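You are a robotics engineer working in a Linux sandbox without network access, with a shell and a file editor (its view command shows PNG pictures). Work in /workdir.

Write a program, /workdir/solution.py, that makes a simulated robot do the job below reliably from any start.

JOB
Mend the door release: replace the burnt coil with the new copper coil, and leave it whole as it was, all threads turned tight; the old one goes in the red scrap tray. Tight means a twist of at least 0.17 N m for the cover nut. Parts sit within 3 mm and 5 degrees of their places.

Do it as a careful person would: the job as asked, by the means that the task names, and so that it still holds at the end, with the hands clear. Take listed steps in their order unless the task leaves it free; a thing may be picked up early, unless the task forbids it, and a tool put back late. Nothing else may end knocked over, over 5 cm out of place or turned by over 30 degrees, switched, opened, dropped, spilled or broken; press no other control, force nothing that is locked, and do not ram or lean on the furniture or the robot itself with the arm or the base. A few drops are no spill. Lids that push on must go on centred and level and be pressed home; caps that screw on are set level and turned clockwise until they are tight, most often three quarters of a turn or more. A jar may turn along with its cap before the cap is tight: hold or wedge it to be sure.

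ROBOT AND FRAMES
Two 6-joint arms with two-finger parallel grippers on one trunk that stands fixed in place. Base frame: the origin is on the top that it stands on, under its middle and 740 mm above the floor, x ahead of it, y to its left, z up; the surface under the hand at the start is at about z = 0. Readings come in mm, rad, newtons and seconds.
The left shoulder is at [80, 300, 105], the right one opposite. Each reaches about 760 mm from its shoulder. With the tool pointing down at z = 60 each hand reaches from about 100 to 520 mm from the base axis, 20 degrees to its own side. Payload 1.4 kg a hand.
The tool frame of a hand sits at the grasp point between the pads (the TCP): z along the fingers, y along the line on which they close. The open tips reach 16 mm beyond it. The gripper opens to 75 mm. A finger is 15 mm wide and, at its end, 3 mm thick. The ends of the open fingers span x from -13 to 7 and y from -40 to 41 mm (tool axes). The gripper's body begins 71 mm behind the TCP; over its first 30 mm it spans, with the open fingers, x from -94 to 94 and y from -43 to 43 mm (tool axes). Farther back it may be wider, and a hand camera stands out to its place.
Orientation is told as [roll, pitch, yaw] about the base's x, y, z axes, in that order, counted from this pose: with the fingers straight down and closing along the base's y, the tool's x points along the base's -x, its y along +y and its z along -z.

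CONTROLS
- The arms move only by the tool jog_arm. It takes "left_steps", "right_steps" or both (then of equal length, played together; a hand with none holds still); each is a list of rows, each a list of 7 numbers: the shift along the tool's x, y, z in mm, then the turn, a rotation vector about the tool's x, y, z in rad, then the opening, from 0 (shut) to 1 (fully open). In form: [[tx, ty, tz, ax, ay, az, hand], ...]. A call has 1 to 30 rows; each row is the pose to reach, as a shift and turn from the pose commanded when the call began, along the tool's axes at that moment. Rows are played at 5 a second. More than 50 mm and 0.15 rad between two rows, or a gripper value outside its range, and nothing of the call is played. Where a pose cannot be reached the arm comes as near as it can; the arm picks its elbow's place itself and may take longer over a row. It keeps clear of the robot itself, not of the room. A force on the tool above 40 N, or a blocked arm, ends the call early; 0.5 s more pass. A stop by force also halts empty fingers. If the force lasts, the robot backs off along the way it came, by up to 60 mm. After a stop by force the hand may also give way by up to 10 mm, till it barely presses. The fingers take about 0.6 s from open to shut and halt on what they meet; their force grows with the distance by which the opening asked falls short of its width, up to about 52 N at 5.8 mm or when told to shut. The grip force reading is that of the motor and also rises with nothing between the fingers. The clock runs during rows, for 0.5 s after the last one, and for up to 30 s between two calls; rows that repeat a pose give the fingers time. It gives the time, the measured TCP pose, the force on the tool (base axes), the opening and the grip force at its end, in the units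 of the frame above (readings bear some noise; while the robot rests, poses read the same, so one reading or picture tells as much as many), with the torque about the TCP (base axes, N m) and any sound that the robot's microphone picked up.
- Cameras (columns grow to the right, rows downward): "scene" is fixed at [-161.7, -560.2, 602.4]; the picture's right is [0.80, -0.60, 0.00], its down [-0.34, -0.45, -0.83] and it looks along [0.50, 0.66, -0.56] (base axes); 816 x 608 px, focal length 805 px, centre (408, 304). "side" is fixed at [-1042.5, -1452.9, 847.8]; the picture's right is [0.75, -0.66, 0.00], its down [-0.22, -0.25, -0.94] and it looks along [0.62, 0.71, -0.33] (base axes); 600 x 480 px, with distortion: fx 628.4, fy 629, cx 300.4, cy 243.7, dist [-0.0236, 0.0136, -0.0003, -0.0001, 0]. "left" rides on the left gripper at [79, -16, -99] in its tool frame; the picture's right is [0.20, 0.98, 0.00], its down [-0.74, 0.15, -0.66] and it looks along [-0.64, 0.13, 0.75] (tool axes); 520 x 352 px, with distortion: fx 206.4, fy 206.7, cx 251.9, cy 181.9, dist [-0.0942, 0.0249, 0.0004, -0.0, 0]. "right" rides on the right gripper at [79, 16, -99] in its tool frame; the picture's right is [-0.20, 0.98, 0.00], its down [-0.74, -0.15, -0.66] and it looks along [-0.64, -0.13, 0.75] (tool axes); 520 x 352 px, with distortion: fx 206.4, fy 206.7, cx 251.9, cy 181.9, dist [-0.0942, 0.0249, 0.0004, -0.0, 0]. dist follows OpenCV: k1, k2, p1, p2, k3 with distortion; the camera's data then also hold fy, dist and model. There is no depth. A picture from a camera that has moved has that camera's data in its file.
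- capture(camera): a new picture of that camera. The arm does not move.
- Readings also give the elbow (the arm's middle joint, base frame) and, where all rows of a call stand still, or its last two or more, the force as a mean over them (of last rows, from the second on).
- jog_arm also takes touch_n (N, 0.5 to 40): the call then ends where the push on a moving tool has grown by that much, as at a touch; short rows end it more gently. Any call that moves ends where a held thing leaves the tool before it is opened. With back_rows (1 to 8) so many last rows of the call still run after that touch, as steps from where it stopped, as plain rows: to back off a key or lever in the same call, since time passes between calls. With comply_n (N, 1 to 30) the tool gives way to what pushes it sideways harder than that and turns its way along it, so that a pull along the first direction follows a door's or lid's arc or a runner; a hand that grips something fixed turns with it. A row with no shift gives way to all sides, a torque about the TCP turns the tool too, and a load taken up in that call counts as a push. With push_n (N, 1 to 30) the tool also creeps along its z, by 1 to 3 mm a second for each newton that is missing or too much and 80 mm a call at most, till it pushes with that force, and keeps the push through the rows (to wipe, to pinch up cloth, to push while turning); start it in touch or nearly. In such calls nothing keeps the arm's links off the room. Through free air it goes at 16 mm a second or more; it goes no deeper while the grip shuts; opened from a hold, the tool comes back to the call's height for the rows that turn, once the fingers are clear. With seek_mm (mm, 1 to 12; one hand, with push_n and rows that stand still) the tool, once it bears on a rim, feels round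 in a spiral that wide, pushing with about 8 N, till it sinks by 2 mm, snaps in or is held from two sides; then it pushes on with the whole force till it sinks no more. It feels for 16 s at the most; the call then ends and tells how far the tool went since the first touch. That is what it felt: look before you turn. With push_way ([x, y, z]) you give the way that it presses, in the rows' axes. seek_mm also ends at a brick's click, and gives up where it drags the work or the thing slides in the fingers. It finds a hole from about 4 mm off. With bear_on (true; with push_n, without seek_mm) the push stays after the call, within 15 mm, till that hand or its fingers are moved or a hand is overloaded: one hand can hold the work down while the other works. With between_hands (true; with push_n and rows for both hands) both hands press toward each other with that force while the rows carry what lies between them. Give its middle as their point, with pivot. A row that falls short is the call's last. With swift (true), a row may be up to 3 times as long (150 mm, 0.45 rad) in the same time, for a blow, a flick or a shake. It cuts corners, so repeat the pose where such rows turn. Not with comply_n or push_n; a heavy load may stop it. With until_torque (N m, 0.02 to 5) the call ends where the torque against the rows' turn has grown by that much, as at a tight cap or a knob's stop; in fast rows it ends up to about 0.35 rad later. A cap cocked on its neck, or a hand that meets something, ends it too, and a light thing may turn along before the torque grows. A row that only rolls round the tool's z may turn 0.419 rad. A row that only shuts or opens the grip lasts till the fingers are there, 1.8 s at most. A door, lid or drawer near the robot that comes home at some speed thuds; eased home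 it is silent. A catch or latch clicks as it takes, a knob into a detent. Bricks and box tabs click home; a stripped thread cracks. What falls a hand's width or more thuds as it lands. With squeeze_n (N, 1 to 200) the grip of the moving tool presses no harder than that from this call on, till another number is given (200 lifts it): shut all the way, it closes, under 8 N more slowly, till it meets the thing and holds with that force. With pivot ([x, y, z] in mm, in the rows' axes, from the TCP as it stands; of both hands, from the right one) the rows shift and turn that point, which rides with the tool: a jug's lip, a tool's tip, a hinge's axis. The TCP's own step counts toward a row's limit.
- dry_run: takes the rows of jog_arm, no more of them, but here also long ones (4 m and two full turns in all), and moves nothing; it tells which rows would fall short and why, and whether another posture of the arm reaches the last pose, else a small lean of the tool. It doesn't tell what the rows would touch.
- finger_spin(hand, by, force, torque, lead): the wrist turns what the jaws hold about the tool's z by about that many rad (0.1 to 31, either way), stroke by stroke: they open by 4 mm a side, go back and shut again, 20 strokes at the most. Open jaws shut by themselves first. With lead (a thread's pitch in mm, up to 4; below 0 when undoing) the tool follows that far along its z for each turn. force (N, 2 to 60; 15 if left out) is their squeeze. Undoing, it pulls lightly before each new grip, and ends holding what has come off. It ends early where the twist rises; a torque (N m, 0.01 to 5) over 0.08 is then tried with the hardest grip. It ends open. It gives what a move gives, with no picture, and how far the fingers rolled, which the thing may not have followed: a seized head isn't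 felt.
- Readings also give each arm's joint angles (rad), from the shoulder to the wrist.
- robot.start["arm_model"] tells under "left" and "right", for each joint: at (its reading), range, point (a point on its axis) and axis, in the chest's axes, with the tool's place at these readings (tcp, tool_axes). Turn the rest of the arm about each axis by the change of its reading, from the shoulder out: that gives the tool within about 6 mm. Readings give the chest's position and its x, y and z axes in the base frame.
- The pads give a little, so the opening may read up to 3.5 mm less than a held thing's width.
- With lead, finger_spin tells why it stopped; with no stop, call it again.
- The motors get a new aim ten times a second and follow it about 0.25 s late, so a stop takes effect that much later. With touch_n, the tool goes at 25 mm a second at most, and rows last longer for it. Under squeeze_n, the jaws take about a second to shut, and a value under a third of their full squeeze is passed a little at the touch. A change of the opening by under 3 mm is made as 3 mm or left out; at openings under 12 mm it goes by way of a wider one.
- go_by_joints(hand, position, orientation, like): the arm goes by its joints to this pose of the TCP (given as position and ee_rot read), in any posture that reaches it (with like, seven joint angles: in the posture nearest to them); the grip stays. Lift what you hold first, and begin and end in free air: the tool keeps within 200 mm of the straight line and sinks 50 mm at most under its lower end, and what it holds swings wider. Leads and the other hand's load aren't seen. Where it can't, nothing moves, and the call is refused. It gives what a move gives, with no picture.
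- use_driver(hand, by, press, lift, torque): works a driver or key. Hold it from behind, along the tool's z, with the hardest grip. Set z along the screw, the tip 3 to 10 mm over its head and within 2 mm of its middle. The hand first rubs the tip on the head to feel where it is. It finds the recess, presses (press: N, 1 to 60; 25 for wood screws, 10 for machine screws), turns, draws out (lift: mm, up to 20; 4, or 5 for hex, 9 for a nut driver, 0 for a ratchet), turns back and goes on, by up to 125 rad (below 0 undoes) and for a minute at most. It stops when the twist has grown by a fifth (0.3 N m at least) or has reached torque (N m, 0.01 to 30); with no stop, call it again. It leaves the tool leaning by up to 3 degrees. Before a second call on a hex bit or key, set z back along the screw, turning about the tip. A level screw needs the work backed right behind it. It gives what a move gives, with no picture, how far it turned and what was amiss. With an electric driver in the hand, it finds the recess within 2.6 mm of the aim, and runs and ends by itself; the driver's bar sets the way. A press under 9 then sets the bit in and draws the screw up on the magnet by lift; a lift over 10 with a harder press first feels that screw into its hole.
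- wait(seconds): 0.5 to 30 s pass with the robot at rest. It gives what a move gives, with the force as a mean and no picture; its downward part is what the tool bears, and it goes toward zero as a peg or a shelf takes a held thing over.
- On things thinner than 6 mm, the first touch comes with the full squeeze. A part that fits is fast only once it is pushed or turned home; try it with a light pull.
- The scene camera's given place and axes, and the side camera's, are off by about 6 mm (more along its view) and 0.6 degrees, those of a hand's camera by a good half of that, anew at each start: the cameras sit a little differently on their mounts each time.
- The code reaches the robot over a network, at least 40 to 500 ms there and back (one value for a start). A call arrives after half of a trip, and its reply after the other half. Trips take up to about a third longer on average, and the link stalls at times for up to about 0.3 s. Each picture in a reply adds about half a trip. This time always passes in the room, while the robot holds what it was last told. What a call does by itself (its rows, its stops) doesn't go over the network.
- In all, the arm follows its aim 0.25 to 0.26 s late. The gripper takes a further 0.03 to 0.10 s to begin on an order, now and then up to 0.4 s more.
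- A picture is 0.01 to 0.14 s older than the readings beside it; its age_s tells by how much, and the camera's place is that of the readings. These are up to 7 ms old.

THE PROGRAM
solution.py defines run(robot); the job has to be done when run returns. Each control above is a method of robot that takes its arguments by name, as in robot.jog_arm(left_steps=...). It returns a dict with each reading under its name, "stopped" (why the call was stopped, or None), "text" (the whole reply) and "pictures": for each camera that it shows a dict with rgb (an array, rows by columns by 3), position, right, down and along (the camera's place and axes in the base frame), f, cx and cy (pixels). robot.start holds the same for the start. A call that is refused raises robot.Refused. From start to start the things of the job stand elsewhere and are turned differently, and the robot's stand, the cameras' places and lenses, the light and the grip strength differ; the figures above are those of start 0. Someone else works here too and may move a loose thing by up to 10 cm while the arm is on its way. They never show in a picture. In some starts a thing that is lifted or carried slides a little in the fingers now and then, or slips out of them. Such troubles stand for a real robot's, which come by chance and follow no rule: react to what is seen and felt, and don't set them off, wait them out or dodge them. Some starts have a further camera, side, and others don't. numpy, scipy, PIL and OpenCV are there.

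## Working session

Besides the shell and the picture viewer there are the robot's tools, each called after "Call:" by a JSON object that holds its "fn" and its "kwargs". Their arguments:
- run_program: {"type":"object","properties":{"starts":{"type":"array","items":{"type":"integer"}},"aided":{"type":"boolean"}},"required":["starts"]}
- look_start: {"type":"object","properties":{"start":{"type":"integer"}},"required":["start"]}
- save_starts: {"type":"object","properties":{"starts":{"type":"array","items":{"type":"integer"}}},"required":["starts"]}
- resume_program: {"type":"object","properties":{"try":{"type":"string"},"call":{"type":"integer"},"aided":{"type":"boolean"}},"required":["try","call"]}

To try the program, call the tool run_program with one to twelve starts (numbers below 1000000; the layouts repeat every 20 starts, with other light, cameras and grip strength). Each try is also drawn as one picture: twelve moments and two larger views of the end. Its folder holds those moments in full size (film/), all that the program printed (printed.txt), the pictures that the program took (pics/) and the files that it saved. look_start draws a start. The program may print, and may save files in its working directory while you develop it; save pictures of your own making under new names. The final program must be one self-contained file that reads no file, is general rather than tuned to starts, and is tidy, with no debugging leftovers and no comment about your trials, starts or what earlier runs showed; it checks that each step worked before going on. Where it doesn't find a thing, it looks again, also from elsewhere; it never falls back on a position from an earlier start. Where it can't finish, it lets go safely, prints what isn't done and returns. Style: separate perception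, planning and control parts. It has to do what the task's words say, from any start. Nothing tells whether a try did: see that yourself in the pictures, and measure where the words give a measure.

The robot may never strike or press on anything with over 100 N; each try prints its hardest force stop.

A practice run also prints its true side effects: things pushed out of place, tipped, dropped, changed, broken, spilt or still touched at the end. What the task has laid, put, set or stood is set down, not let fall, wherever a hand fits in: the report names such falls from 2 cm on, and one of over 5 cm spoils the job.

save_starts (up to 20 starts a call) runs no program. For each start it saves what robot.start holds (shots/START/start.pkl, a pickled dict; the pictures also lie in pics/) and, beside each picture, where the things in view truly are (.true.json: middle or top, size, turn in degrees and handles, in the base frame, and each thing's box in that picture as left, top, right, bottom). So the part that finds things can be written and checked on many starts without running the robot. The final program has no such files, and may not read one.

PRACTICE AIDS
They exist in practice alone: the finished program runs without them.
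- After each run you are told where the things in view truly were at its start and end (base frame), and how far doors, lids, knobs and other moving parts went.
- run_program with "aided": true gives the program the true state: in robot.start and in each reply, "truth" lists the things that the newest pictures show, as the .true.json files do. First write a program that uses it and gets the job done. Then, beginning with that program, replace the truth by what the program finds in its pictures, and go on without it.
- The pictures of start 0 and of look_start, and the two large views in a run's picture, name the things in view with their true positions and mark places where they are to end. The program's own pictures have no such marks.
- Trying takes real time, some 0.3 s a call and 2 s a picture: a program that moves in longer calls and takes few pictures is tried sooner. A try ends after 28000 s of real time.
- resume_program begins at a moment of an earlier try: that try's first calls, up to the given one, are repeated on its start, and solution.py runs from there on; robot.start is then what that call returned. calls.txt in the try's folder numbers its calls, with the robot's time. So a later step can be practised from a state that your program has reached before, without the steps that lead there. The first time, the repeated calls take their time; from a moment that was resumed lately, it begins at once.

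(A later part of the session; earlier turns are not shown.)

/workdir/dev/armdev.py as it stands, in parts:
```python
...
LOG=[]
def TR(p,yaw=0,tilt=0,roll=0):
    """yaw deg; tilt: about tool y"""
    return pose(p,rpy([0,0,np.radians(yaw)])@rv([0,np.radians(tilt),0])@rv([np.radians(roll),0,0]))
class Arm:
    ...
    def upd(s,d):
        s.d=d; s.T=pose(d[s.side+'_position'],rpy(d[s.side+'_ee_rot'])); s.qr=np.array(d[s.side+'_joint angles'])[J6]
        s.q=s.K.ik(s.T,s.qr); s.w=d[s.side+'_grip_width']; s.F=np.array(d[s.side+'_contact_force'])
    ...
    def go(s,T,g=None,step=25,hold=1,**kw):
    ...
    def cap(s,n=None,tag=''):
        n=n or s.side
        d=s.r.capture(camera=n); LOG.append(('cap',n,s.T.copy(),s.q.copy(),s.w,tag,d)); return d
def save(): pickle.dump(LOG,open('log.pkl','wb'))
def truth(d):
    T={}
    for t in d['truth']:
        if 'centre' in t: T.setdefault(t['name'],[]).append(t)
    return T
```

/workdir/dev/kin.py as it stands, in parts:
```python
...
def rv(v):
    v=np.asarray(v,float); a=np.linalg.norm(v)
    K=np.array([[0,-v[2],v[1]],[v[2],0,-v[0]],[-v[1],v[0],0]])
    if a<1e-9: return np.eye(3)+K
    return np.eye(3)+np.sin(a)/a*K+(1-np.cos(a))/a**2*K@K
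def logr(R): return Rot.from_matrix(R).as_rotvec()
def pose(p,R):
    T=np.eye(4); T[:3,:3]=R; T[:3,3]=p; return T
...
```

```bash
cd /workdir; cat > dev/vis.py <<'E'
import numpy as np, cv2
from kin import *
def inv(T):
    return pose(-T[:3,:3].T@T[:3,3],T[:3,:3].T)
def apply(T,P): return P@T[:3,:3].T+T[:3,3]
def twist(x): return pose(x[:3],rv(x[3:]))
def untwist(T): return np.r_[T[:3,3],logr(T[:3,:3])]
def shift(x=0,y=0,z=0): return pose([x,y,z],np.eye(3))

class Solid:
    """convex prism: polygon (n,2) ccw extruded along z, placed by frame"""
    def __init__(s,outline,z0,z1,colour,frame=None,round_=False,step=2.5,trust=1.0,counts=None):
        F=np.eye(4) if frame is None else frame
        a=np.asarray(outline,float); b=np.roll(a,-1,0); n=len(a)
        t=b-a; ln=np.linalg.norm(t,axis=1); t=t/ln[:,None]
        side=np.c_[t[:,1],-t[:,0],np.zeros(n)]
        N=np.vstack([side,[0,0,1],[0,0,-1]]); d=np.r_[(side[:,:2]*a).sum(1),z1,-z0]
        E=[]
        for i in range(n):
            E.append(([*a[i],z1],[*b[i],z1],i,n,False)); E.append(([*a[i],z0],[*b[i],z0],i,n+1,False))
            E.append(([*a[i],z0],[*a[i],z1],i,(i-1)%n,round_))
        P=[];Tn=[];fa=[];fb=[];sm=[];sp=[]; s.counts=[]
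        for k,(p,q,i,j,r) in enumerate(E):
            p=np.array(p);q=np.array(q);l=np.linalg.norm(q-p); m=max(1,int(round(l/step))) if counts is None else counts[k]
            s.counts.append(m)
            u=(np.arange(m)+.5)/m
            P.append(p+u[:,None]*(q-p)); Tn+= [(q-p)/l]*m; fa+=[i]*m; fb+=[j]*m; sm+=[r]*m; sp+=[l/m]*m
        s.N=N@F[:3,:3].T; s.d=d+s.N@F[:3,3]
        s.P=apply(F,np.vstack(P)); s.Tn=np.array(Tn)@F[:3,:3].T; s.fa=np.array(fa); s.fb=np.array(fb); s.smooth=np.array(sm); s.spacing=np.array(sp)
        s.colour=np.array(colour,float); s.trust=trust
        V=apply(F,np.vstack([np.c_[a,np.full(n,z0)],np.c_[a,np.full(n,z1)]])); s.V=V
        s.mid=(V.min(0)+V.max(0))/2; s.radius=np.linalg.norm(V-s.mid,axis=1).max()
    def hit(s,o,D):
        den=D@s.N.T; num=s.d-s.N@o
        with np.errstate(divide='ignore',invalid='ignore'): t=num/den
        tin=np.where(den<0,t,-np.inf); face=tin.argmax(1); t0=tin.max(1)
        t1=np.where(den>0,t,np.inf).min(1)
        return np.where((t0<t1)&(t0>0),t0,np.inf),face
def box(x0,x1,y0,y1,z0,z1,colour,**kw):
    x0,x1=sorted((x0,x1)); y0,y1=sorted((y0,y1))
    return Solid([[x0,y0],[x1,y0],[x1,y1],[x0,y1]],z0,z1,colour,**kw)
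def cyl(x,y,r,z0,z1,colour,n=24,**kw):
    a=np.arange(n)*2*np.pi/n; r=r*2/(1+np.cos(np.pi/n))
    return Solid(np.c_[x+r*np.cos(a),y+r*np.sin(a)],z0,z1,colour,round_=True,**kw)

class View:
    def __init__(s,pic):
        s.rgb=pic['rgb']; s.img=s.rgb.astype(np.float32); s.h,s.w=s.rgb.shape[:2]
        s.f=np.array([pic['f'],pic.get('fy',pic['f'])]); s.c=np.array([pic['cx'],pic['cy']])-0.5*0
        s.dist=np.array(pic.get('dist',np.zeros(5)),float)
        U,_,V=np.linalg.svd(np.array([pic['right'],pic['down'],pic['along']]).T)
        s.read=pose(pic['position'],U@V)
    def pix(s,X):
        z=np.maximum(X[...,2:],1e-3); n=X[...,:2]/z; r2=np.minimum((n**2).sum(-1,keepdims=True),9); k1,k2,p1,p2,k3=s.dist
        x,y=n[...,:1],n[...,1:]
        m=n*(1+r2*(k1+r2*(k2+r2*k3)))+np.concatenate([2*p1*x*y+p2*(r2+2*x*x),p1*(r2+2*y*y)+2*p2*x*y],-1)
        return m*s.f+s.c
    def rays(s,uv):
        K=np.array([[s.f[0],0,s.c[0]],[0,s.f[1],s.c[1]],[0,0,1]])
        n=cv2.undistortPointsIter(np.asarray(uv,float).reshape(-1,1,2),K,s.dist,None,None,(3,30,1e-9))[:,0]
        D=np.c_[n,np.ones(len(n))]; return D/np.linalg.norm(D,axis=1)[:,None]
    def sample(s,uv,img=None):
        uv=uv.astype(np.float32)
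        return cv2.remap(s.img if img is None else img,uv[...,0],uv[...,1],cv2.INTER_LINEAR,borderMode=cv2.BORDER_REPLICATE)

def cast(scene,D,up):
    """scene: list of (solids, T_cam_part). returns depth, colour, normal, trust of the first hit"""
    n=len(D); depth=np.full(n,np.inf); col=np.zeros((n,3)); nor=np.zeros((n,3)); trust=np.zeros(n)
    for solids,T in scene:
        R=T[:3,:3]; o=-R.T@T[:3,3]; Dl=D@R
        for so in solids:
            v=so.mid-o; along=Dl@v
            idx=np.nonzero((v@v-along**2<so.radius**2)&(along>-so.radius))[0]
            if not len(idx): continue
            t,f=so.hit(o,Dl[idx]); m=t<depth[idx]; i=idx[m]
            depth[i]=t[m]; col[i]=so.colour; nor[i]=so.N[f[m]]@R.T; trust[i]=so.trust
    col*= (0.68+0.32*np.clip(nor@up,-.5,1))[:,None]
    return depth,col,nor,trust

class Edges: pass
def edges(view,solids,T,others,up,min_contrast=0.18):
    o=-T[:3,:3].T@T[:3,3]
    P=[];Tn=[];sp=[];ids=[];tr=[]
    for k,so in enumerate(solids):
        if so.trust<=0: continue
        front=so.N@o>so.d; a=front[so.fa]; b=front[so.fb]
        m=np.nonzero(np.where(so.smooth,a^b,a|b))[0]
        P.append(so.P[m]);Tn.append(so.Tn[m]);sp.append(so.spacing[m]); ids.append(np.c_[np.full(len(m),k),m]); tr.append(np.full(len(m),so.trust))
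    P=np.vstack(P);Tn=np.vstack(Tn);sp=np.concatenate(sp);ids=np.vstack(ids); tr=np.concatenate(tr)
    X=apply(T,P); uv=view.pix(X)
    m=(X[:,2]>15)&(uv[:,0]>3)&(uv[:,0]<view.w-4)&(uv[:,1]>3)&(uv[:,1]<view.h-4)
    P,Tn,sp,ids,X,uv,tr=[v[m] for v in (P,Tn,sp,ids,X,uv,tr)]
    e=Edges()
    if len(P)==0:
        e.P=P; return e
    t=(view.pix(X+0.1*Tn@T[:3,:3].T)-uv)*10; ln=np.linalg.norm(t,axis=1)+1e-9; t/=ln[:,None]; nrm=np.c_[-t[:,1],t[:,0]]
    dist=np.linalg.norm(X,axis=1); n=len(P)
    D=np.vstack([X/dist[:,None],view.rays(uv+1.3*nrm),view.rays(uv-1.3*nrm)])
    depth,col,nor,trust=cast([(solids,T)]+others,D,up)
    ca,cb=col[n:2*n],col[2*n:]
    diff=(ca-cb)/((ca+cb).mean(1,keepdims=True)/2+10); con=np.linalg.norm(diff,axis=1)/np.sqrt(3)
    m=(depth[:n]>dist-0.7)&(con>min_contrast)&(trust[n:2*n]>=0)&(trust[2*n:]>=0)&np.isfinite(depth[n:2*n])&np.isfinite(depth[2*n:])
    e.P=P[m]; e.uv=uv[m]; e.n=nrm[m]; e.t=t[m]; e.ids=ids[m]; e.mix=diff[m]/np.abs(diff[m]).sum(1,keepdims=True); e.con=con[m]
    e.w=np.minimum(1,sp[m]*ln[m]/3)*tr[m]*np.clip(con[m]/0.6,0.3,1)
    return e
def find(view,e,reach,k=3):
    s=np.arange(-reach-1.5,reach+1.51,0.5)
    base=e.uv[:,None]+s[None,:,None]*e.n[:,None]
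    prof=sum(view.sample(base+a*e.t[:,None]) for a in (-1,0,1))/3
    sig=(prof*e.mix[:,None]).sum(2); lum=prof.mean(2)
    g=sig[:,3:]-sig[:,:-3]; s=(s[3:]+s[:-3])/2
    strength=g/((lum[:,3:]+lum[:,:-3])/2+10)
    peak=(g[:,1:-1]>=g[:,:-2])&(g[:,1:-1]>g[:,2:])
    val=np.where(peak,strength[:,1:-1]/e.con[:,None],0)
    top=np.argsort(-val,1)[:,:k]; r=np.arange(len(g))[:,None]
    a,b,c=g[r,top],g[r,top+1],g[r,top+2]
    off=s[top+1]+0.5*np.clip(0.5*(a-c)/np.minimum(a-2*b+c,-1e-6),-.5,.5)
    q=np.clip((val[r,top]-0.08)/0.22,0,1)
    return off,q
def jac(view,T,P,n):
    X=apply(T,P); uv=view.pix(X)
    G=np.stack([((view.pix(X+0.05*T[:3,i])-uv)*n).sum(1)*20 for i in range(3)],1)
    return uv,np.c_[G,np.cross(P,G)]
def fit(view,solids,T0,cov,others,up,reaches=(6,3,2),T=None,move=False,min_contrast=0.18):
    """pose of part in camera. cov: prior on the twist about T0 in the part's frame"""
    T=T0.copy() if T is None else T.copy(); W=np.linalg.inv(cov); H=W; info=None
    for reach in reaches:
        e=edges(view,solids,T,others,up,min_contrast)
        if len(e.P)<6: return T,cov,dict(n=0,good=0,rms=9,e=e)
        off,q=find(view,e,reach); r0=np.arange(len(off))
        for scale in np.geomspace(reach*0.7,max(0.6,reach*0.2),5):
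            uv,J=jac(view,T,e.P,e.n)
            res=off-((uv-e.uv)*e.n).sum(1)[:,None]
            wt=q/(1+(res/scale)**2)**2; b=wt.argmax(1); res=res[r0,b]; w=wt[r0,b]*e.w/max(scale,0.6)**2
            H=J.T@(J*w[:,None])+W
            T=T@twist(np.linalg.solve(H,J.T@(w*res)-W@untwist(inv(T0)@T)))
        ok=(np.abs(res)<1.0)*q[r0,b]
        info=dict(n=e.w.sum(),good=(ok*e.w).sum()/e.w.sum(),rms=np.sqrt((w*res**2).sum()/(w.sum()+1e-9)),e=e,res=res,w=w,ok=ok,obs=uv+res[:,None]*e.n)
    return T,np.linalg.inv(H),info
def gradmaps(view,sigma):
    b=cv2.GaussianBlur(view.img,(0,0),sigma); lum=b.mean(2,keepdims=True)+10
    return cv2.Sobel(b,cv2.CV_32F,1,0)/8/lum*sigma*2.5,cv2.Sobel(b,cv2.CV_32F,0,1)/8/lum*sigma*2.5
def score(view,e,uv,maps):
    """uv: (H,n,2)"""
    gx=view.sample(uv,maps[0]); gy=view.sample(uv,maps[1])
    g=((gx*e.n[:,:1]+gy*e.n[:,1:])*e.mix).sum(-1); a=((gx*e.t[:,:1]+gy*e.t[:,1:])*e.mix).sum(-1)
    return (np.clip((g-np.abs(a))/e.con/0.6,0,1)*e.w).sum(-1)/e.w.sum()
def coarse(view,solids,T,others,up,span=0.12,roll=0.09):
    e=edges(view,solids,T,others,up); maps=gradmaps(view,2.0); X=apply(T,e.P)
    g=np.arange(-span,span+1e-6,0.012); best=(-1,None)
    for c in np.arange(-roll,roll+1e-6,0.022):
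        Rs=Rot.from_rotvec([[a,b,c] for a in g for b in g]).as_matrix()
        sc=score(view,e,view.pix(X@Rs.transpose(0,2,1)),maps); i=sc.argmax()
        if sc[i]>best[0]: best=(sc[i],Rs[i])
    return pose([0,0,0],best[1])@T,best[0]
def draw(view,infos,k=3,crop=None,gain=1.25):
    im=cv2.resize((view.img*gain).clip(0,255).astype(np.uint8)[:,:,::-1],None,fx=k,fy=k,interpolation=cv2.INTER_CUBIC)
    for info in infos:
        e=info['e']
        if not len(e.P): continue
        ok=info.get('ok',np.ones(len(e.P)))
        for uv,o in zip(e.uv,ok):
            cv2.circle(im,tuple(int(v) for v in np.round(((uv+.5)*k-.5)*16)),16,(0,255,0) if o>.3 else (0,0,255),-1,cv2.LINE_AA,4)
    if crop: im=im[crop[1]*k:crop[3]*k,crop[0]*k:crop[2]*k]
    return im
E
cat > dev/model.py <<'E'
from vis import *
BOARD=(200,195,180); MAT=(70,115,85); JIG=(62,62,70); STEEL=(140,140,132); BRASS=(170,135,45); CREAM=(205,196,172); BLACK=(58,56,56)
DIM=dict(bx0=-115,bx1=155,by0=-360,by1=340, jx0=27.5,jx1=35.5,jz=16,jy0=-123.5,jy1=-95,jy2=34,jy3=63.5,jyi0=-115.5,jyi1=55.5,jxi=8,
  px=27,py0=-115,py1=55,pz=20, hy0=-115,hy1=-108,hy2=-63,hy3=-57,hx=5.5,hz=48,hz2=48.5,hx0=-27,hx1=27,hy4=-115,hy5=-57,kx0=-25,kz=45,
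  nr=11.5,nz0=68,nz1=78,nr2=7,cx=27,cy=54,cz=62)
def world(D,ref=None):
    globals().update(D); S=[]
    def B(*a,**k):
        if ref: k['counts']=ref[len(S)].counts
        S.append(box(*a,**k))
    def C(*a,**k):
        if ref: k['counts']=ref[len(S)].counts
        S.append(cyl(*a,**k))
    B(bx0-60,bx1+25,by0-60,by1+60,-5,0,MAT,trust=0,step=500)
    B(bx0,bx1,by0,by1,0,8,BOARD,step=6)
    for s in (-1,1):
        B(s*jx0,s*jx1,jy0,jy1,8,jz,JIG); B(s*jx0,s*jx1,jy2,jy3,8,jz,JIG)
        B(s*jxi,s*jx0,jy0,jyi0,8,jz,JIG); B(s*jxi,s*jx0,jyi1,jy3,8,jz,JIG)
    B(-px,px,py0,py1,8,pz,STEEL,trust=.6)
    B(hx0,hx,hy0,hy1,20,hz,STEEL,trust=.6); B(hx0,hx,hy2,hy3,20,hz,STEEL,trust=.6); B(hx,hx1,hy4,hy5,20,hz2,STEEL,trust=.6)
    B(kx0,kx0+8,hy1,hy2,20,kz,BRASS,trust=-1)
    B(kx0+8,hx,hy1,hy2,20,kz-2,BRASS,trust=-1)
    B(-cx,cx,-cy,cy,20,cz,CREAM,trust=.6)
    for y in (-32,32):
        C(0,y,nr,nz0,nz1,BLACK); C(0,y,nr2,62,nz0,BLACK)
    return S
def grip(w):
    S=[]
    for s in (-1,1):
        F=pose([0,0,0],np.array([[0,0,1],[s,0,0],[0,s,0.]]))
        o=np.array([[w/2-3,20],[w/2-3,-72],[w/2+34,-72],[w/2+34,-40],[w/2+8,20]]); o[:,1]*=s
        if s<0: o=o[::-1]
        S.append(Solid(o,-22,22,BLACK,frame=F,trust=-1,step=500))
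    S.append(box(-94,40,-90,90,-110,-66,BLACK,trust=-1,step=500))
    return S
E
cat > dev/t1.py <<'E'
import pickle,time
from model import *
np.set_printoptions(precision=1,suppress=True,linewidth=220)
L=pickle.load(open('../runs/003_start4/log.pkl','rb'))
W=world(DIM); ims=[]; out=[]
for e in L:
    if e[0]!='cap' or e[5]!='geo': continue
    v=View(e[-1]['pictures']['left']); t=time.time()
    T0=inv(v.read)@shift(285,60); up=T0[:3,2]; oth=[(grip(e[4]),inv(v.read)@e[2])]
    T,sc=coarse(v,W,T0,oth,up)
    T,C,info=fit(v,W,T,np.diag([15,15,15,.08,.08,.08])**2,oth,up,(8,5,3,2))
    tool=shift(285,60)@inv(T)@inv(v.read)@e[2]
    print('%.2f %.2f %.2f n=%d'%(sc,info['good'],info['rms'],info['n']),tool[:3,3]-e[2][:3,3],np.degrees(logr(tool[:3,:3]@e[2][:3,:3].T)),np.sqrt(np.diag(C))*[10,10,10,573,573,573],'%.1fs'%(time.time()-t))
    ims.append(draw(v,[info],2,(60,0,460,220))); out.append((v,T,oth))
pickle.dump(out,open('geo1.pkl','wb'))
cv2.imwrite('a.png',np.vstack([np.hstack([ims[i] for i in r]) for r in ((3,4),(6,9),(13,10))]))
E
cd dev; python3 t1.py
```

```text
0.62 0.95 0.24 n=319 [-3.6 -5.2 -3.9] [-0.7 -2.2 -2.2] [0.8 0.8 1.6 0.3 0.6 0.3] 0.4s
0.62 0.92 0.24 n=276 [-3.5 -4.4 -3.7] [-0.6 -2.  -2.2] [0.9 0.8 1.7 0.4 0.6 0.4] 0.4s
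0.55 0.87 0.28 n=258 [-2.9 -5.6 -4.5] [-0.6 -1.5 -2. ] [0.8 0.9 1.4 0.3 0.8 0.5] 0.3s
0.57 0.86 0.24 n=342 [-4.2 -6.2 -4.3] [-0.6 -2.1 -2.3] [0.7 0.7 1.3 0.3 0.5 0.4] 0.4s
0.69 0.83 0.26 n=371 [-4.  -5.1 -2.6] [ 0.  -1.7 -2.2] [1.1 0.7 1.3 0.3 0.5 0.5] 0.4s
0.57 0.88 0.26 n=277 [-4.9 -5.3 -4.1] [-0.5 -1.9 -2.2] [0.8 0.9 1.9 0.9 0.8 0.4] 0.3s
0.62 0.81 0.26 n=244 [-3.7 -3.1 -4.3] [-0.5 -1.5 -1.8] [0.6 0.8 1.5 1.  0.5 0.7] 0.2s
0.57 0.94 0.25 n=184 [-3.2 -3.2 -3.6] [-0.7 -1.6 -1.9] [0.6 0.8 1.3 0.9 0.5 0.7] 0.2s
0.71 0.95 0.22 n=140 [-3.7 -3.9 -4.3] [-0.6 -1.5 -1.9] [0.9 2.2 2.2 1.5 0.6 0.9] 0.2s
0.69 0.93 0.22 n=122 [-3.8 -2.9 -4.7] [-0.6 -1.3 -2. ] [1.3 2.  2.1 1.4 0.6 1.1] 0.2s
0.54 0.74 0.24 n=299 [-5.1 -3.7 -4.1] [-0.2 -1.3 -2.1] [0.6 0.8 1.4 0.6 0.6 0.4] 0.3s
0.64 0.79 0.26 n=254 [-4.8 -4.8 -4.3] [-0.7 -1.6 -2.4] [0.7 0.9 1.6 1.1 0.6 0.7] 0.3s
0.58 0.91 0.23 n=281 [-4.4 -5.4 -4.4] [-0.4 -2.  -2.5] [0.9 0.9 1.7 0.4 0.6 0.5] 0.4s
0.61 0.91 0.23 n=279 [-2.4 -5.2 -4.1] [ 0.1 -2.1 -2.4] [0.6 1.2 1.6 1.  0.7 0.4] 0.3s
0.69 0.96 0.17 n=188 [-1.8 -4.6 -3.4] [ 0.  -2.1 -2.1] [0.6 1.2 1.6 0.6 0.5 0.4] 0.2s
0.62 0.93 0.24 n=314 [-2.5 -4.5 -3.9] [-0.4 -2.2 -2. ] [0.8 0.8 1.5 0.3 0.5 0.3] 0.3s
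```

View /workdir/dev/a.png

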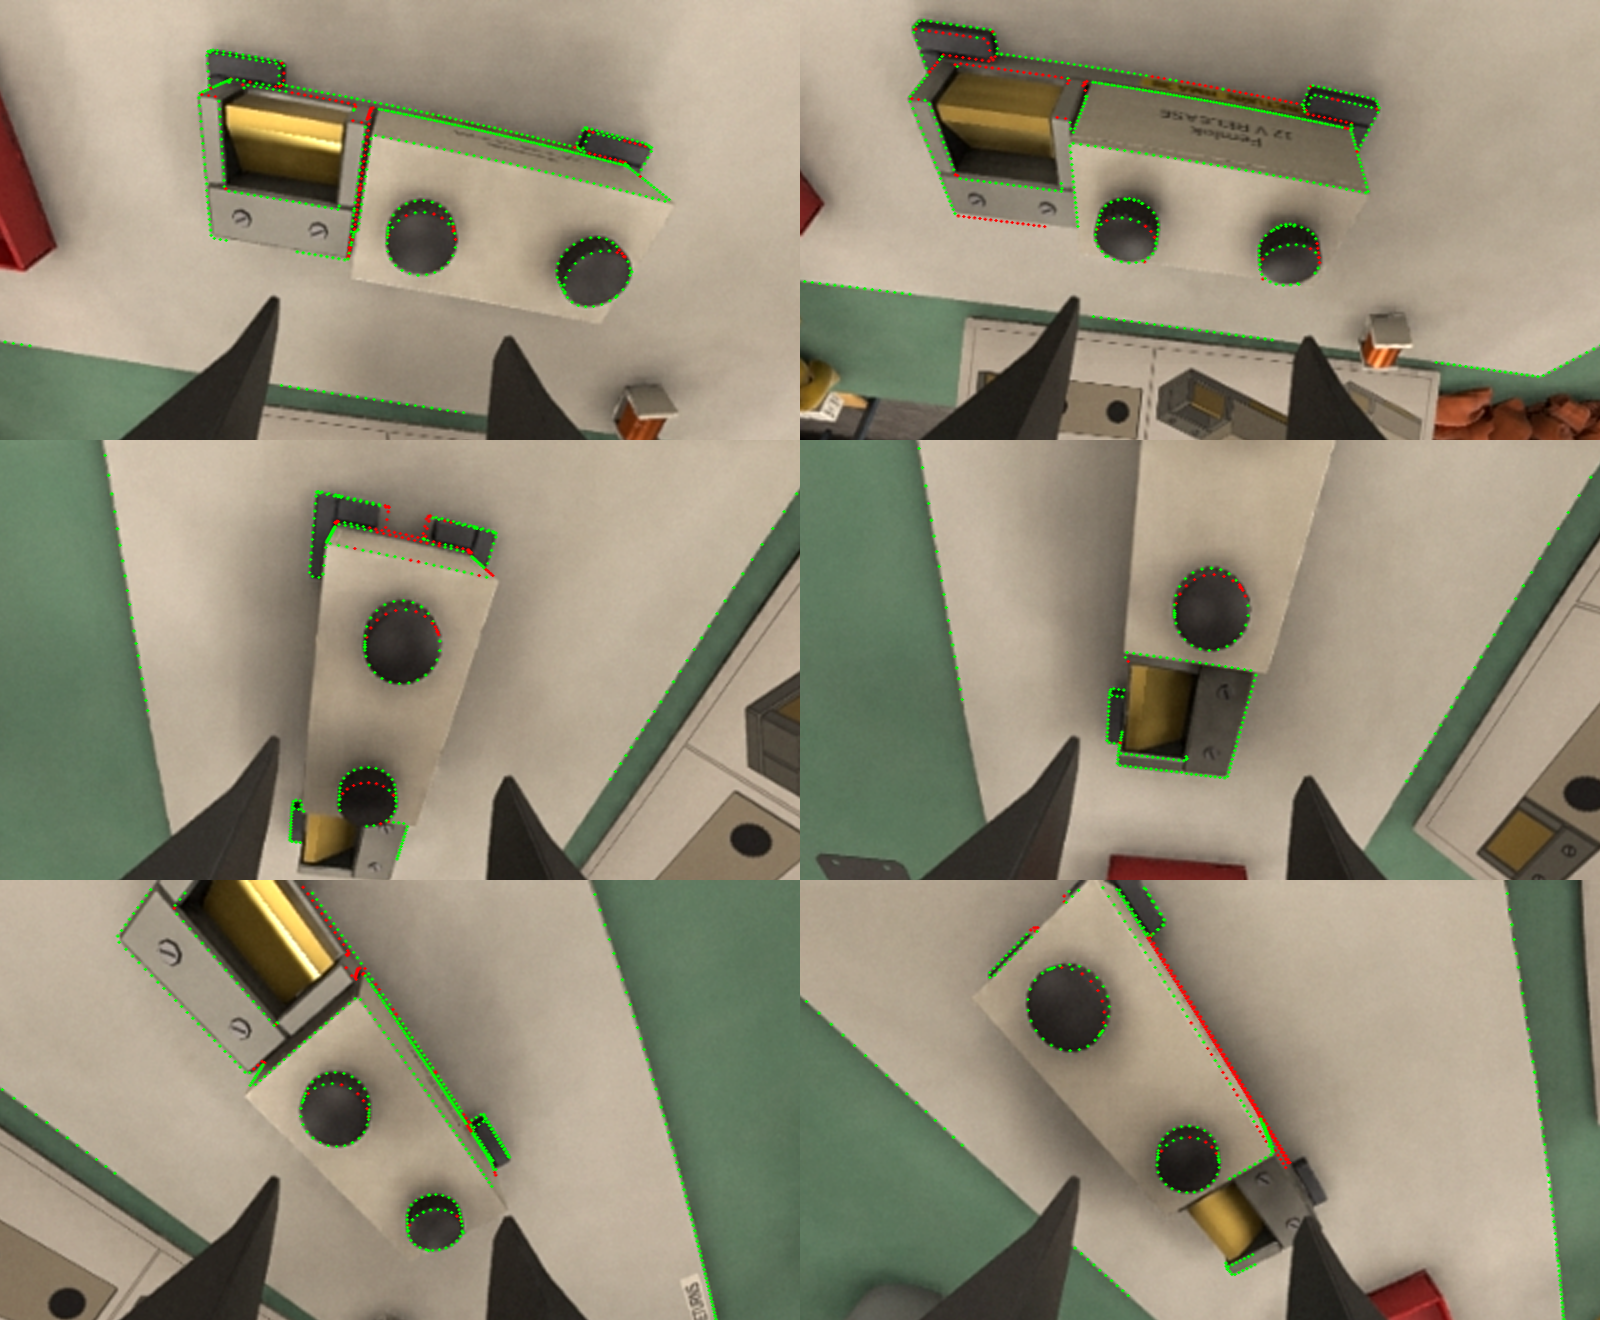

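```bash
cd /workdir/dev; cat > ba.py <<'E'
from vis import *
def bundle(build,D,free,frames,iters=4,intr=False,verbose=True,prior=3.0,reaches=(3,2),min_contrast=0.18):
    """frames: list of [view,T,others,cov(optional)]"""
    D=dict(D)
    for it in range(iters):
        S=build(D); alt=[build({**D,k:D[k]+0.05},S) for k in free]
        n=len(free)+(3 if intr else 0)
        H=np.eye(n)/prior**2; b=np.zeros(n); st=[]
        for fr in frames:
            v,T,oth=fr[:3]; cov=fr[3] if len(fr)>3 else np.diag([15,15,15,.08,.08,.08])**2
            T0=fr[4] if len(fr)>4 else T
            up=fr[5] if len(fr)>5 else T[:3,2]
            T,C,info=fit(v,S,T0,cov,oth,up,reaches,T=T,min_contrast=min_contrast); fr[1]=T; e=info['e']
            if info['n']==0: continue
            uv,J=jac(v,T,e.P,e.n); cols=[]
            for A in alt:
                P=np.array([A[k].P[i] for k,i in e.ids]); cols.append(((v.pix(apply(T,P))-uv)*e.n).sum(1)*20)
            if intr: cols+=[e.n[:,0],e.n[:,1],((uv-v.c)*e.n).sum(1)/v.f[0]]
            G=np.array(cols).T; w=info['w']; r=((info['obs']-uv)*e.n).sum(1)
            Hp=np.linalg.inv(J.T@(J*w[:,None])+np.linalg.inv(cov)); X=G.T@(J*w[:,None])
            H+=G.T@(G*w[:,None])-X@Hp@X.T; b+=G.T@(w*r); st.append((info['good'],info['rms']))
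        d=np.linalg.solve(H,b); sd=np.sqrt(np.diag(np.linalg.inv(H)))
        for k,x in zip(free,d): D[k]+=x
        if intr:
            for fr in frames: fr[0].c=fr[0].c+d[-3:-1]; fr[0].f=fr[0].f+d[-1]
        if verbose: print(it,np.mean(st,0).round(3).tolist(), (frames[0][0].c.round(2).tolist(),frames[0][0].f.round(2).tolist()) if intr else '')
    print(', '.join('%s=%.2f(%.2f)'%(k,D[k],s) for k,s in zip(free,sd)))
    return D
E
cat > t2.py <<'E'
import pickle
from model import *
from ba import *
fr=[list(x) for x in pickle.load(open('geo1.pkl','rb'))]
free=[k for k in DIM if k not in ('bx0','bx1','by0','by1','kx0','kz','cz','cy')]
D=bundle(world,{**DIM,'jxi':10},free,fr,5,intr=True)
pickle.dump(D,open('D.pkl','wb'))
E
python3 t2.py
```

```text
0 [0.888, 0.241] ([251.7, 180.39], [205.48, 205.78])
1 [0.906, 0.213] ([251.57, 179.56], [204.98, 205.28])
2 [0.914, 0.204] ([251.6, 179.15], [204.71, 205.01])
3 [0.921, 0.198] ([251.62, 178.96], [204.58, 204.88])
4 [0.922, 0.195] ([251.64, 178.89], [204.51, 204.81])
jx0=26.14(0.21), jx1=35.62(0.05), jz=15.08(0.18), jy0=-123.98(0.13), jy1=-94.54(0.12), jy2=34.04(0.10), jy3=63.85(0.08), jyi0=-115.50(3.00), jyi1=55.06(3.00), jxi=11.20(0.13), px=26.93(0.06), py0=-114.41(0.54), py1=55.45(0.13), pz=19.65(0.22), hy0=-115.31(0.23), hy1=-107.01(0.21), hy2=-63.42(0.32), hy3=-57.03(0.17), hx=5.76(0.19), hz=47.73(0.36), hz2=47.35(0.36), hx0=-26.58(0.16), hx1=26.95(0.18), hy4=-115.13(0.22), hy5=-55.86(0.21), nr=11.82(0.02), nz0=67.74(0.14), nz1=76.75(0.12), nr2=7.33(0.24), cx=26.91(0.05)
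```

```bash
cd /workdir/dev; cat > t3.py <<'E'
import pickle,time
from model import *
np.set_printoptions(precision=1,suppress=True,linewidth=220)
L=pickle.load(open('../runs/003_start4/log.pkl','rb'))
K=Kin(pickle.load(open('../shots/4/start.pkl','rb'))['arm_model']['left'])
D=pickle.load(open('D.pkl','rb')); D['jx0']=27.5
W=world(D); out=[]
for e in L:
    if e[0]!='cap' or e[5]=='': continue
    v=View(e[-1]['pictures']['left']); v.c=np.array([251.64, 178.89]); v.f=np.array([204.51, 204.81])
    X=inv(e[2])@v.read
    T0=inv(v.read)@shift(285,60); up=T0[:3,2]; oth=[(grip(e[4]),inv(X))]
    T,sc=coarse(v,W,T0,oth,up)
    T,C,info=fit(v,W,T,np.diag([15,15,15,.08,.08,.08])**2,oth,up,(8,5,3,2))
    out.append((e[5],v.read,shift(285,60)@inv(T),X,e[3],e[2]))
pickle.dump(out,open('kin1.pkl','wb'))
E
python3 t3.py; cat > t4.py <<'E'
import pickle
from vis import *
np.set_printoptions(precision=2,suppress=True,linewidth=250)
out=pickle.load(open('kin1.pkl','rb'))
K=Kin(pickle.load(open('../shots/4/start.pkl','rb'))['arm_model']['left'])
Xs=np.array([untwist(o[3]) for o in out]); print(Xs.mean(0),Xs.std(0)*[1,1,1,1000,1000,1000])
X=twist(Xs.mean(0))
np.set_printoptions(precision=0,suppress=True,linewidth=250)
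for tag in ['geo']+['j%d'%j for j in range(6)]:
    Q=[];E=[]
    for o in out:
        if o[0]!=tag: continue
        qr=K.ik(o[1]@inv(X),o[4]); qt=K.ik(o[2]@inv(X),o[4]); Q.append(qr);E.append(qt-qr)
    Q=np.array(Q);E=np.array(E)
    print(tag)
    if tag=='geo': print((E*1000).T)
    else:
        j=int(tag[1]); print(' q',(Q[:,j]-Q[0,j])*1000); print(' e',E[:,j]*1000); print(' others mean',E.mean(0)*1000,'sd',E.std(0)*1000)
E
python3 t4.py
```

```text
[ 78.26 -17.62 -99.99  -0.6   -0.49   1.3 ] [0.3  0.57 0.24 1.21 1.55 1.86]
geo
[[ 24.  21.  20.  25.  23.  30.  25.  24.  25.  22.  30.  32.  28.  25.  20.  22.]
 [-21. -13.  -9. -18.  -5. -17. -17. -18. -21. -24. -16. -21. -16. -12. -18. -18.]
 [ 56.  45.  43.  56.  33.  51.  54.  55.  66.  71.  56.  60.  51.  44.  49.  51.]
 [-63. -54. -56. -65. -45. -54. -51. -52. -58. -59. -51. -57. -59. -60. -62. -61.]
 [  7.   4.   4.   8.   9.  15.  19.  20.  21.  18.  26.  19.  11.  16.  12.  11.]
 [-15. -15. -15. -15. -19.  -9.  -8. -12.  -9. -13.  -6. -12. -17. -16. -17. -13.]]
j0
 q [  0.   9.  14.  15.  27.  24.  24.  21.  19.   5.   2.  -2. -10. -15. -23. -22. -19. -14.  -9.  -8.]
 e [20. 20. 20. 20. 20. 24. 24. 27. 27. 27. 27. 26. 26. 26. 26. 24. 21. 20. 19. 20.]
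 others mean [ 23. -18.  55. -64.  12. -15.] sd [3. 1. 1. 1. 1. 1.]
j1
 q [ 0.  0.  6. 15. 16. 23. 23. 22. 21. 22. 21. 20. 19. 18. 17. 16. 17. 16. 17. 17.]
 e [-19. -19. -19. -19. -19. -20. -20. -19. -18. -18. -18. -17. -17. -16. -16. -15. -17. -16. -17. -17.]
 others mean [ 21. -18.  56. -64.  11. -15.] sd [1. 1. 1. 1. 0. 0.]
j2
 q [  0.  -0.   6.   7.  12.  12.  16.  15.  15.  11.   1.  -5. -11. -12. -22. -22. -23. -22. -22. -14.]
 e [54. 55. 55. 55. 55. 55. 57. 58. 58. 57. 57. 58. 57. 57. 58. 57. 58. 57. 57. 55.]
 others mean [ 21. -18.  56. -64.  11. -15.] sd [1. 1. 1. 1. 0. 0.]
j3
 q [  0.  14.  28.  51.  70.  68.  65.  54.  32.  18.   3.  -8. -32. -49. -61. -63. -62. -50. -30. -21.]
 e [-66. -66. -67. -70. -70. -68. -65. -64. -64. -62. -62. -63. -63. -61. -60. -61. -62. -62. -66. -64.]
 others mean [ 23. -18.  56. -64.  11. -15.] sd [1. 2. 3. 3. 1. 1.]
j4
 q [  0.   3.  20.  35.  52.  51.  47.  43.  27.  13.  -4. -15. -39. -54. -66. -65. -63. -61. -45. -28.]
 e [ 8.  6.  6.  6.  5.  7. 11. 12. 12. 13. 12. 12. 13. 13. 13. 13. 10.  8.  6.  6.]
 others mean [ 23. -18.  55. -64.  10. -15.] sd [2. 1. 1. 1. 3. 1.]
j5
 q [  0.  10.  25.  43.  56.  55.  54.  45.  25.   8. -12. -23. -41. -52. -67. -66. -65. -47. -39. -17.]
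 e [-16. -17. -17. -17. -17. -16. -15. -14. -14. -14. -14. -14. -12. -13. -12. -14. -15. -15. -16. -17.]
 others mean [ 24. -18.  56. -63.   7. -15.] sd [1. 1. 1. 1. 0. 2.]
```

```bash
cd /workdir/dev; cat > t5.py <<'E'
import pickle,time
from model import *
L=pickle.load(open('../runs/003_start4/log.pkl','rb'))
ims=[]
G=[e for e in L if e[0]=='cap' and e[5]=='grip']; G=[[e for e in L if e[0]=='cap' and e[5]=='j5'][-1]]+G
for e in G:
    v=View(e[-1]['pictures']['left']); X=inv(v.read)@e[2]
    im=(255*(v.img/200).clip(0,1)**0.55).astype(np.uint8)[:,:,::-1]; k=3
    im=cv2.resize(im,None,fx=k,fy=k,interpolation=cv2.INTER_CUBIC)
    for s in (-1,1):
        for p,c in (([0,0,0],(0,0,255)),([0,0,16],(0,255,0)),([7.5,0,0],(255,0,0)),([-7.5,0,0],(255,255,0))):
            uv=v.pix(apply(X,np.array(p)+[0,s*e[4]/2,0])); cv2.circle(im,tuple(int(a) for a in (uv+.5)*k),3,c,-1)
    ims.append(im[130*k:330*k,110*k:400*k])
cv2.imwrite('a.png',np.vstack([np.hstack([ims[0],ims[2]]),np.hstack([ims[4],ims[5]])]))
E
python3 t5.py
```

```text
(no output)
```

View /workdir/dev/a.png

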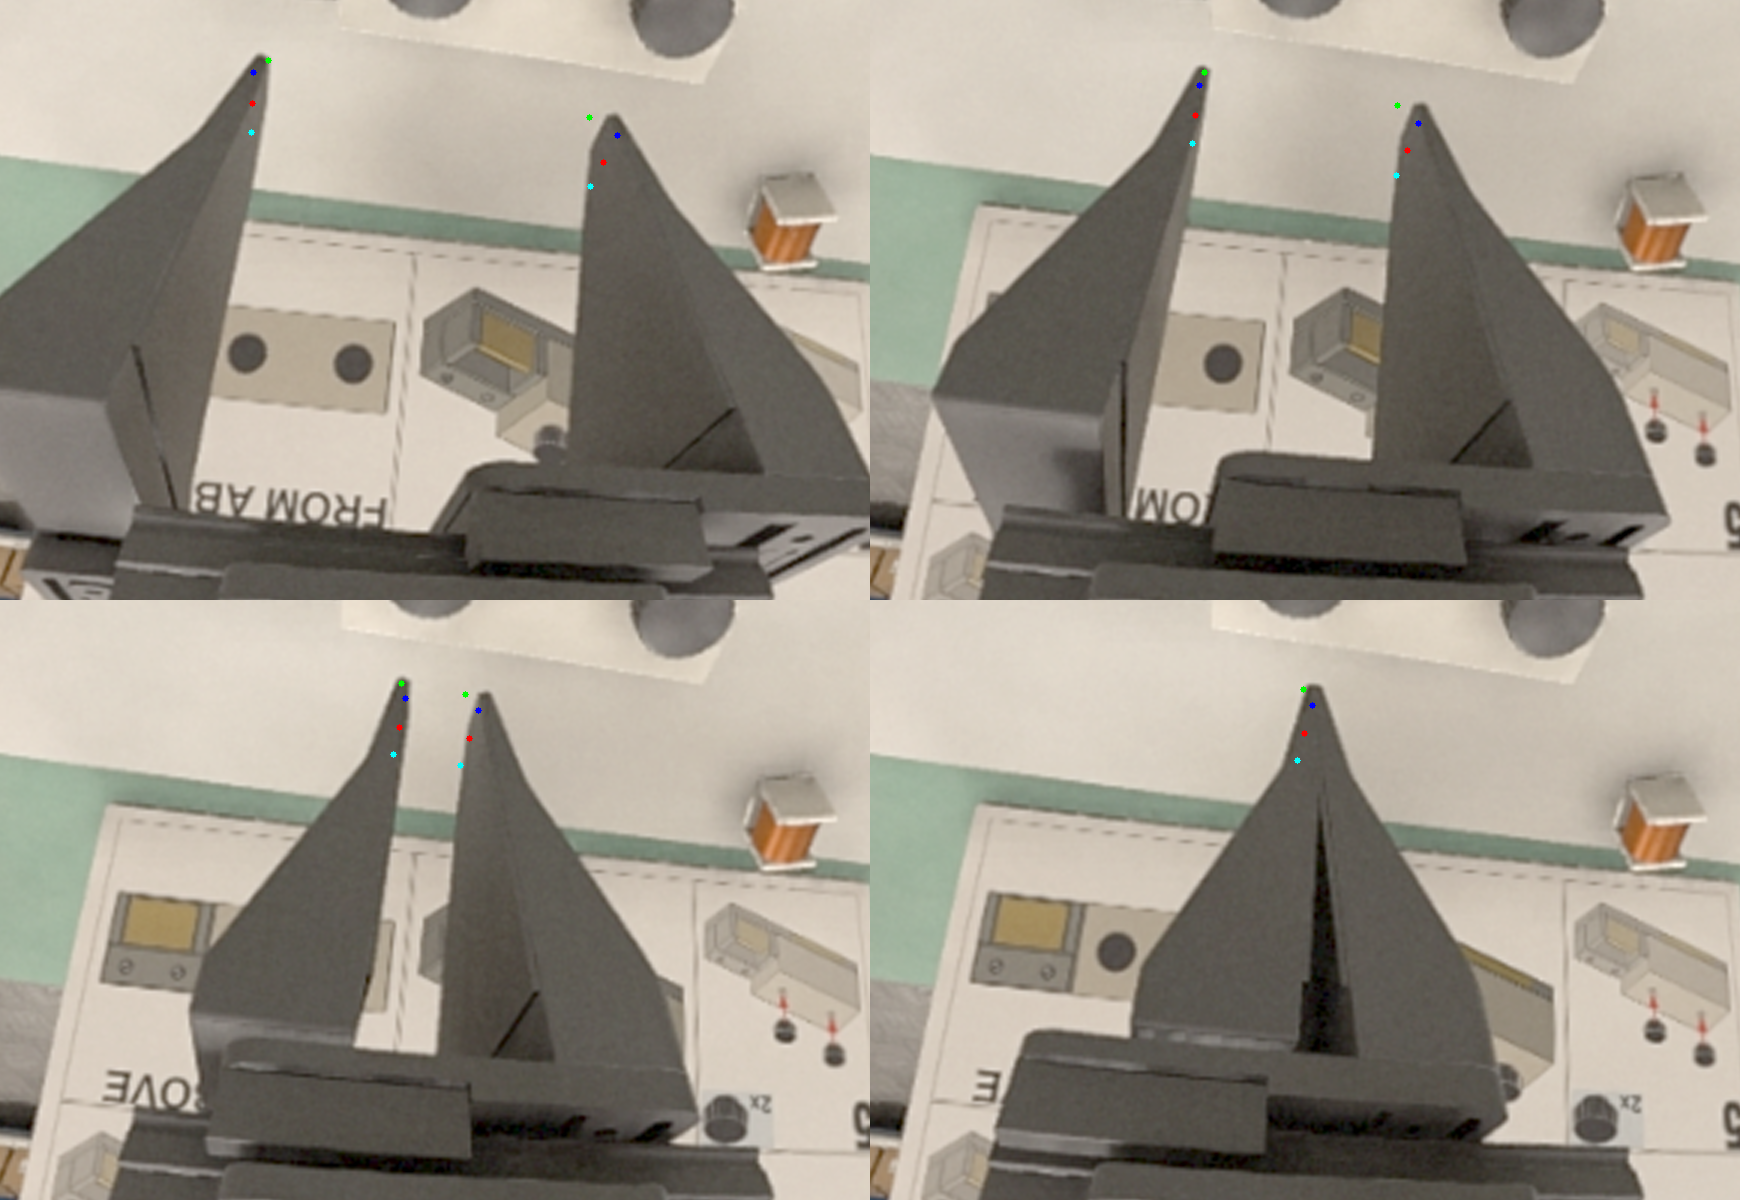

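```bash
cd /workdir; cat > solution.py <<'E'
import sys; sys.path.insert(0,'/workdir/dev')
from armdev import *
import io,contextlib
def run(robot):
  with contextlib.redirect_stdout(io.StringIO()):
    c=np.array(truth(robot.start)['release cover'][0]['centre'])
    LOG.append(('start',robot.start))
    for side,s in (('left',1),('right',-1)):
        L=Arm(robot,side)
        L.go(TR([300,s*250,130]))
        L.go(TR([c[0],s*250,130],-s*60)); L.cap(tag='far')
        for yaw,dx,dy,z,tilt in [(-90,0,90,120,0),(-90,0,40,110,-10),(-90,0,0,110,-10),(-120,0,20,110,-10),(-45,0,20,110,-10),(-45,40,50,110,-10),(0,0,30,110,-10),(0,-30,60,110,-10),(0,0,90,110,0)]:
            if L.go(TR([c[0]+dx,c[1]+s*dy,z],s*yaw,tilt)): L.cap(tag='geo')
        L.go(TR([c[0]-40,c[1]+s*140,70],-s*20))
        for g in (1.0,0.6,0.3,0.0):
            L.go(L.C,g,hold=3); L.cap(tag='grip')
        L.cap('scene')
        L.go(TR([300,s*250,130]),1.0)
        L.go(TR([300,s*330,130]),1.0)
    save()
E
```

```text
(no output)
```

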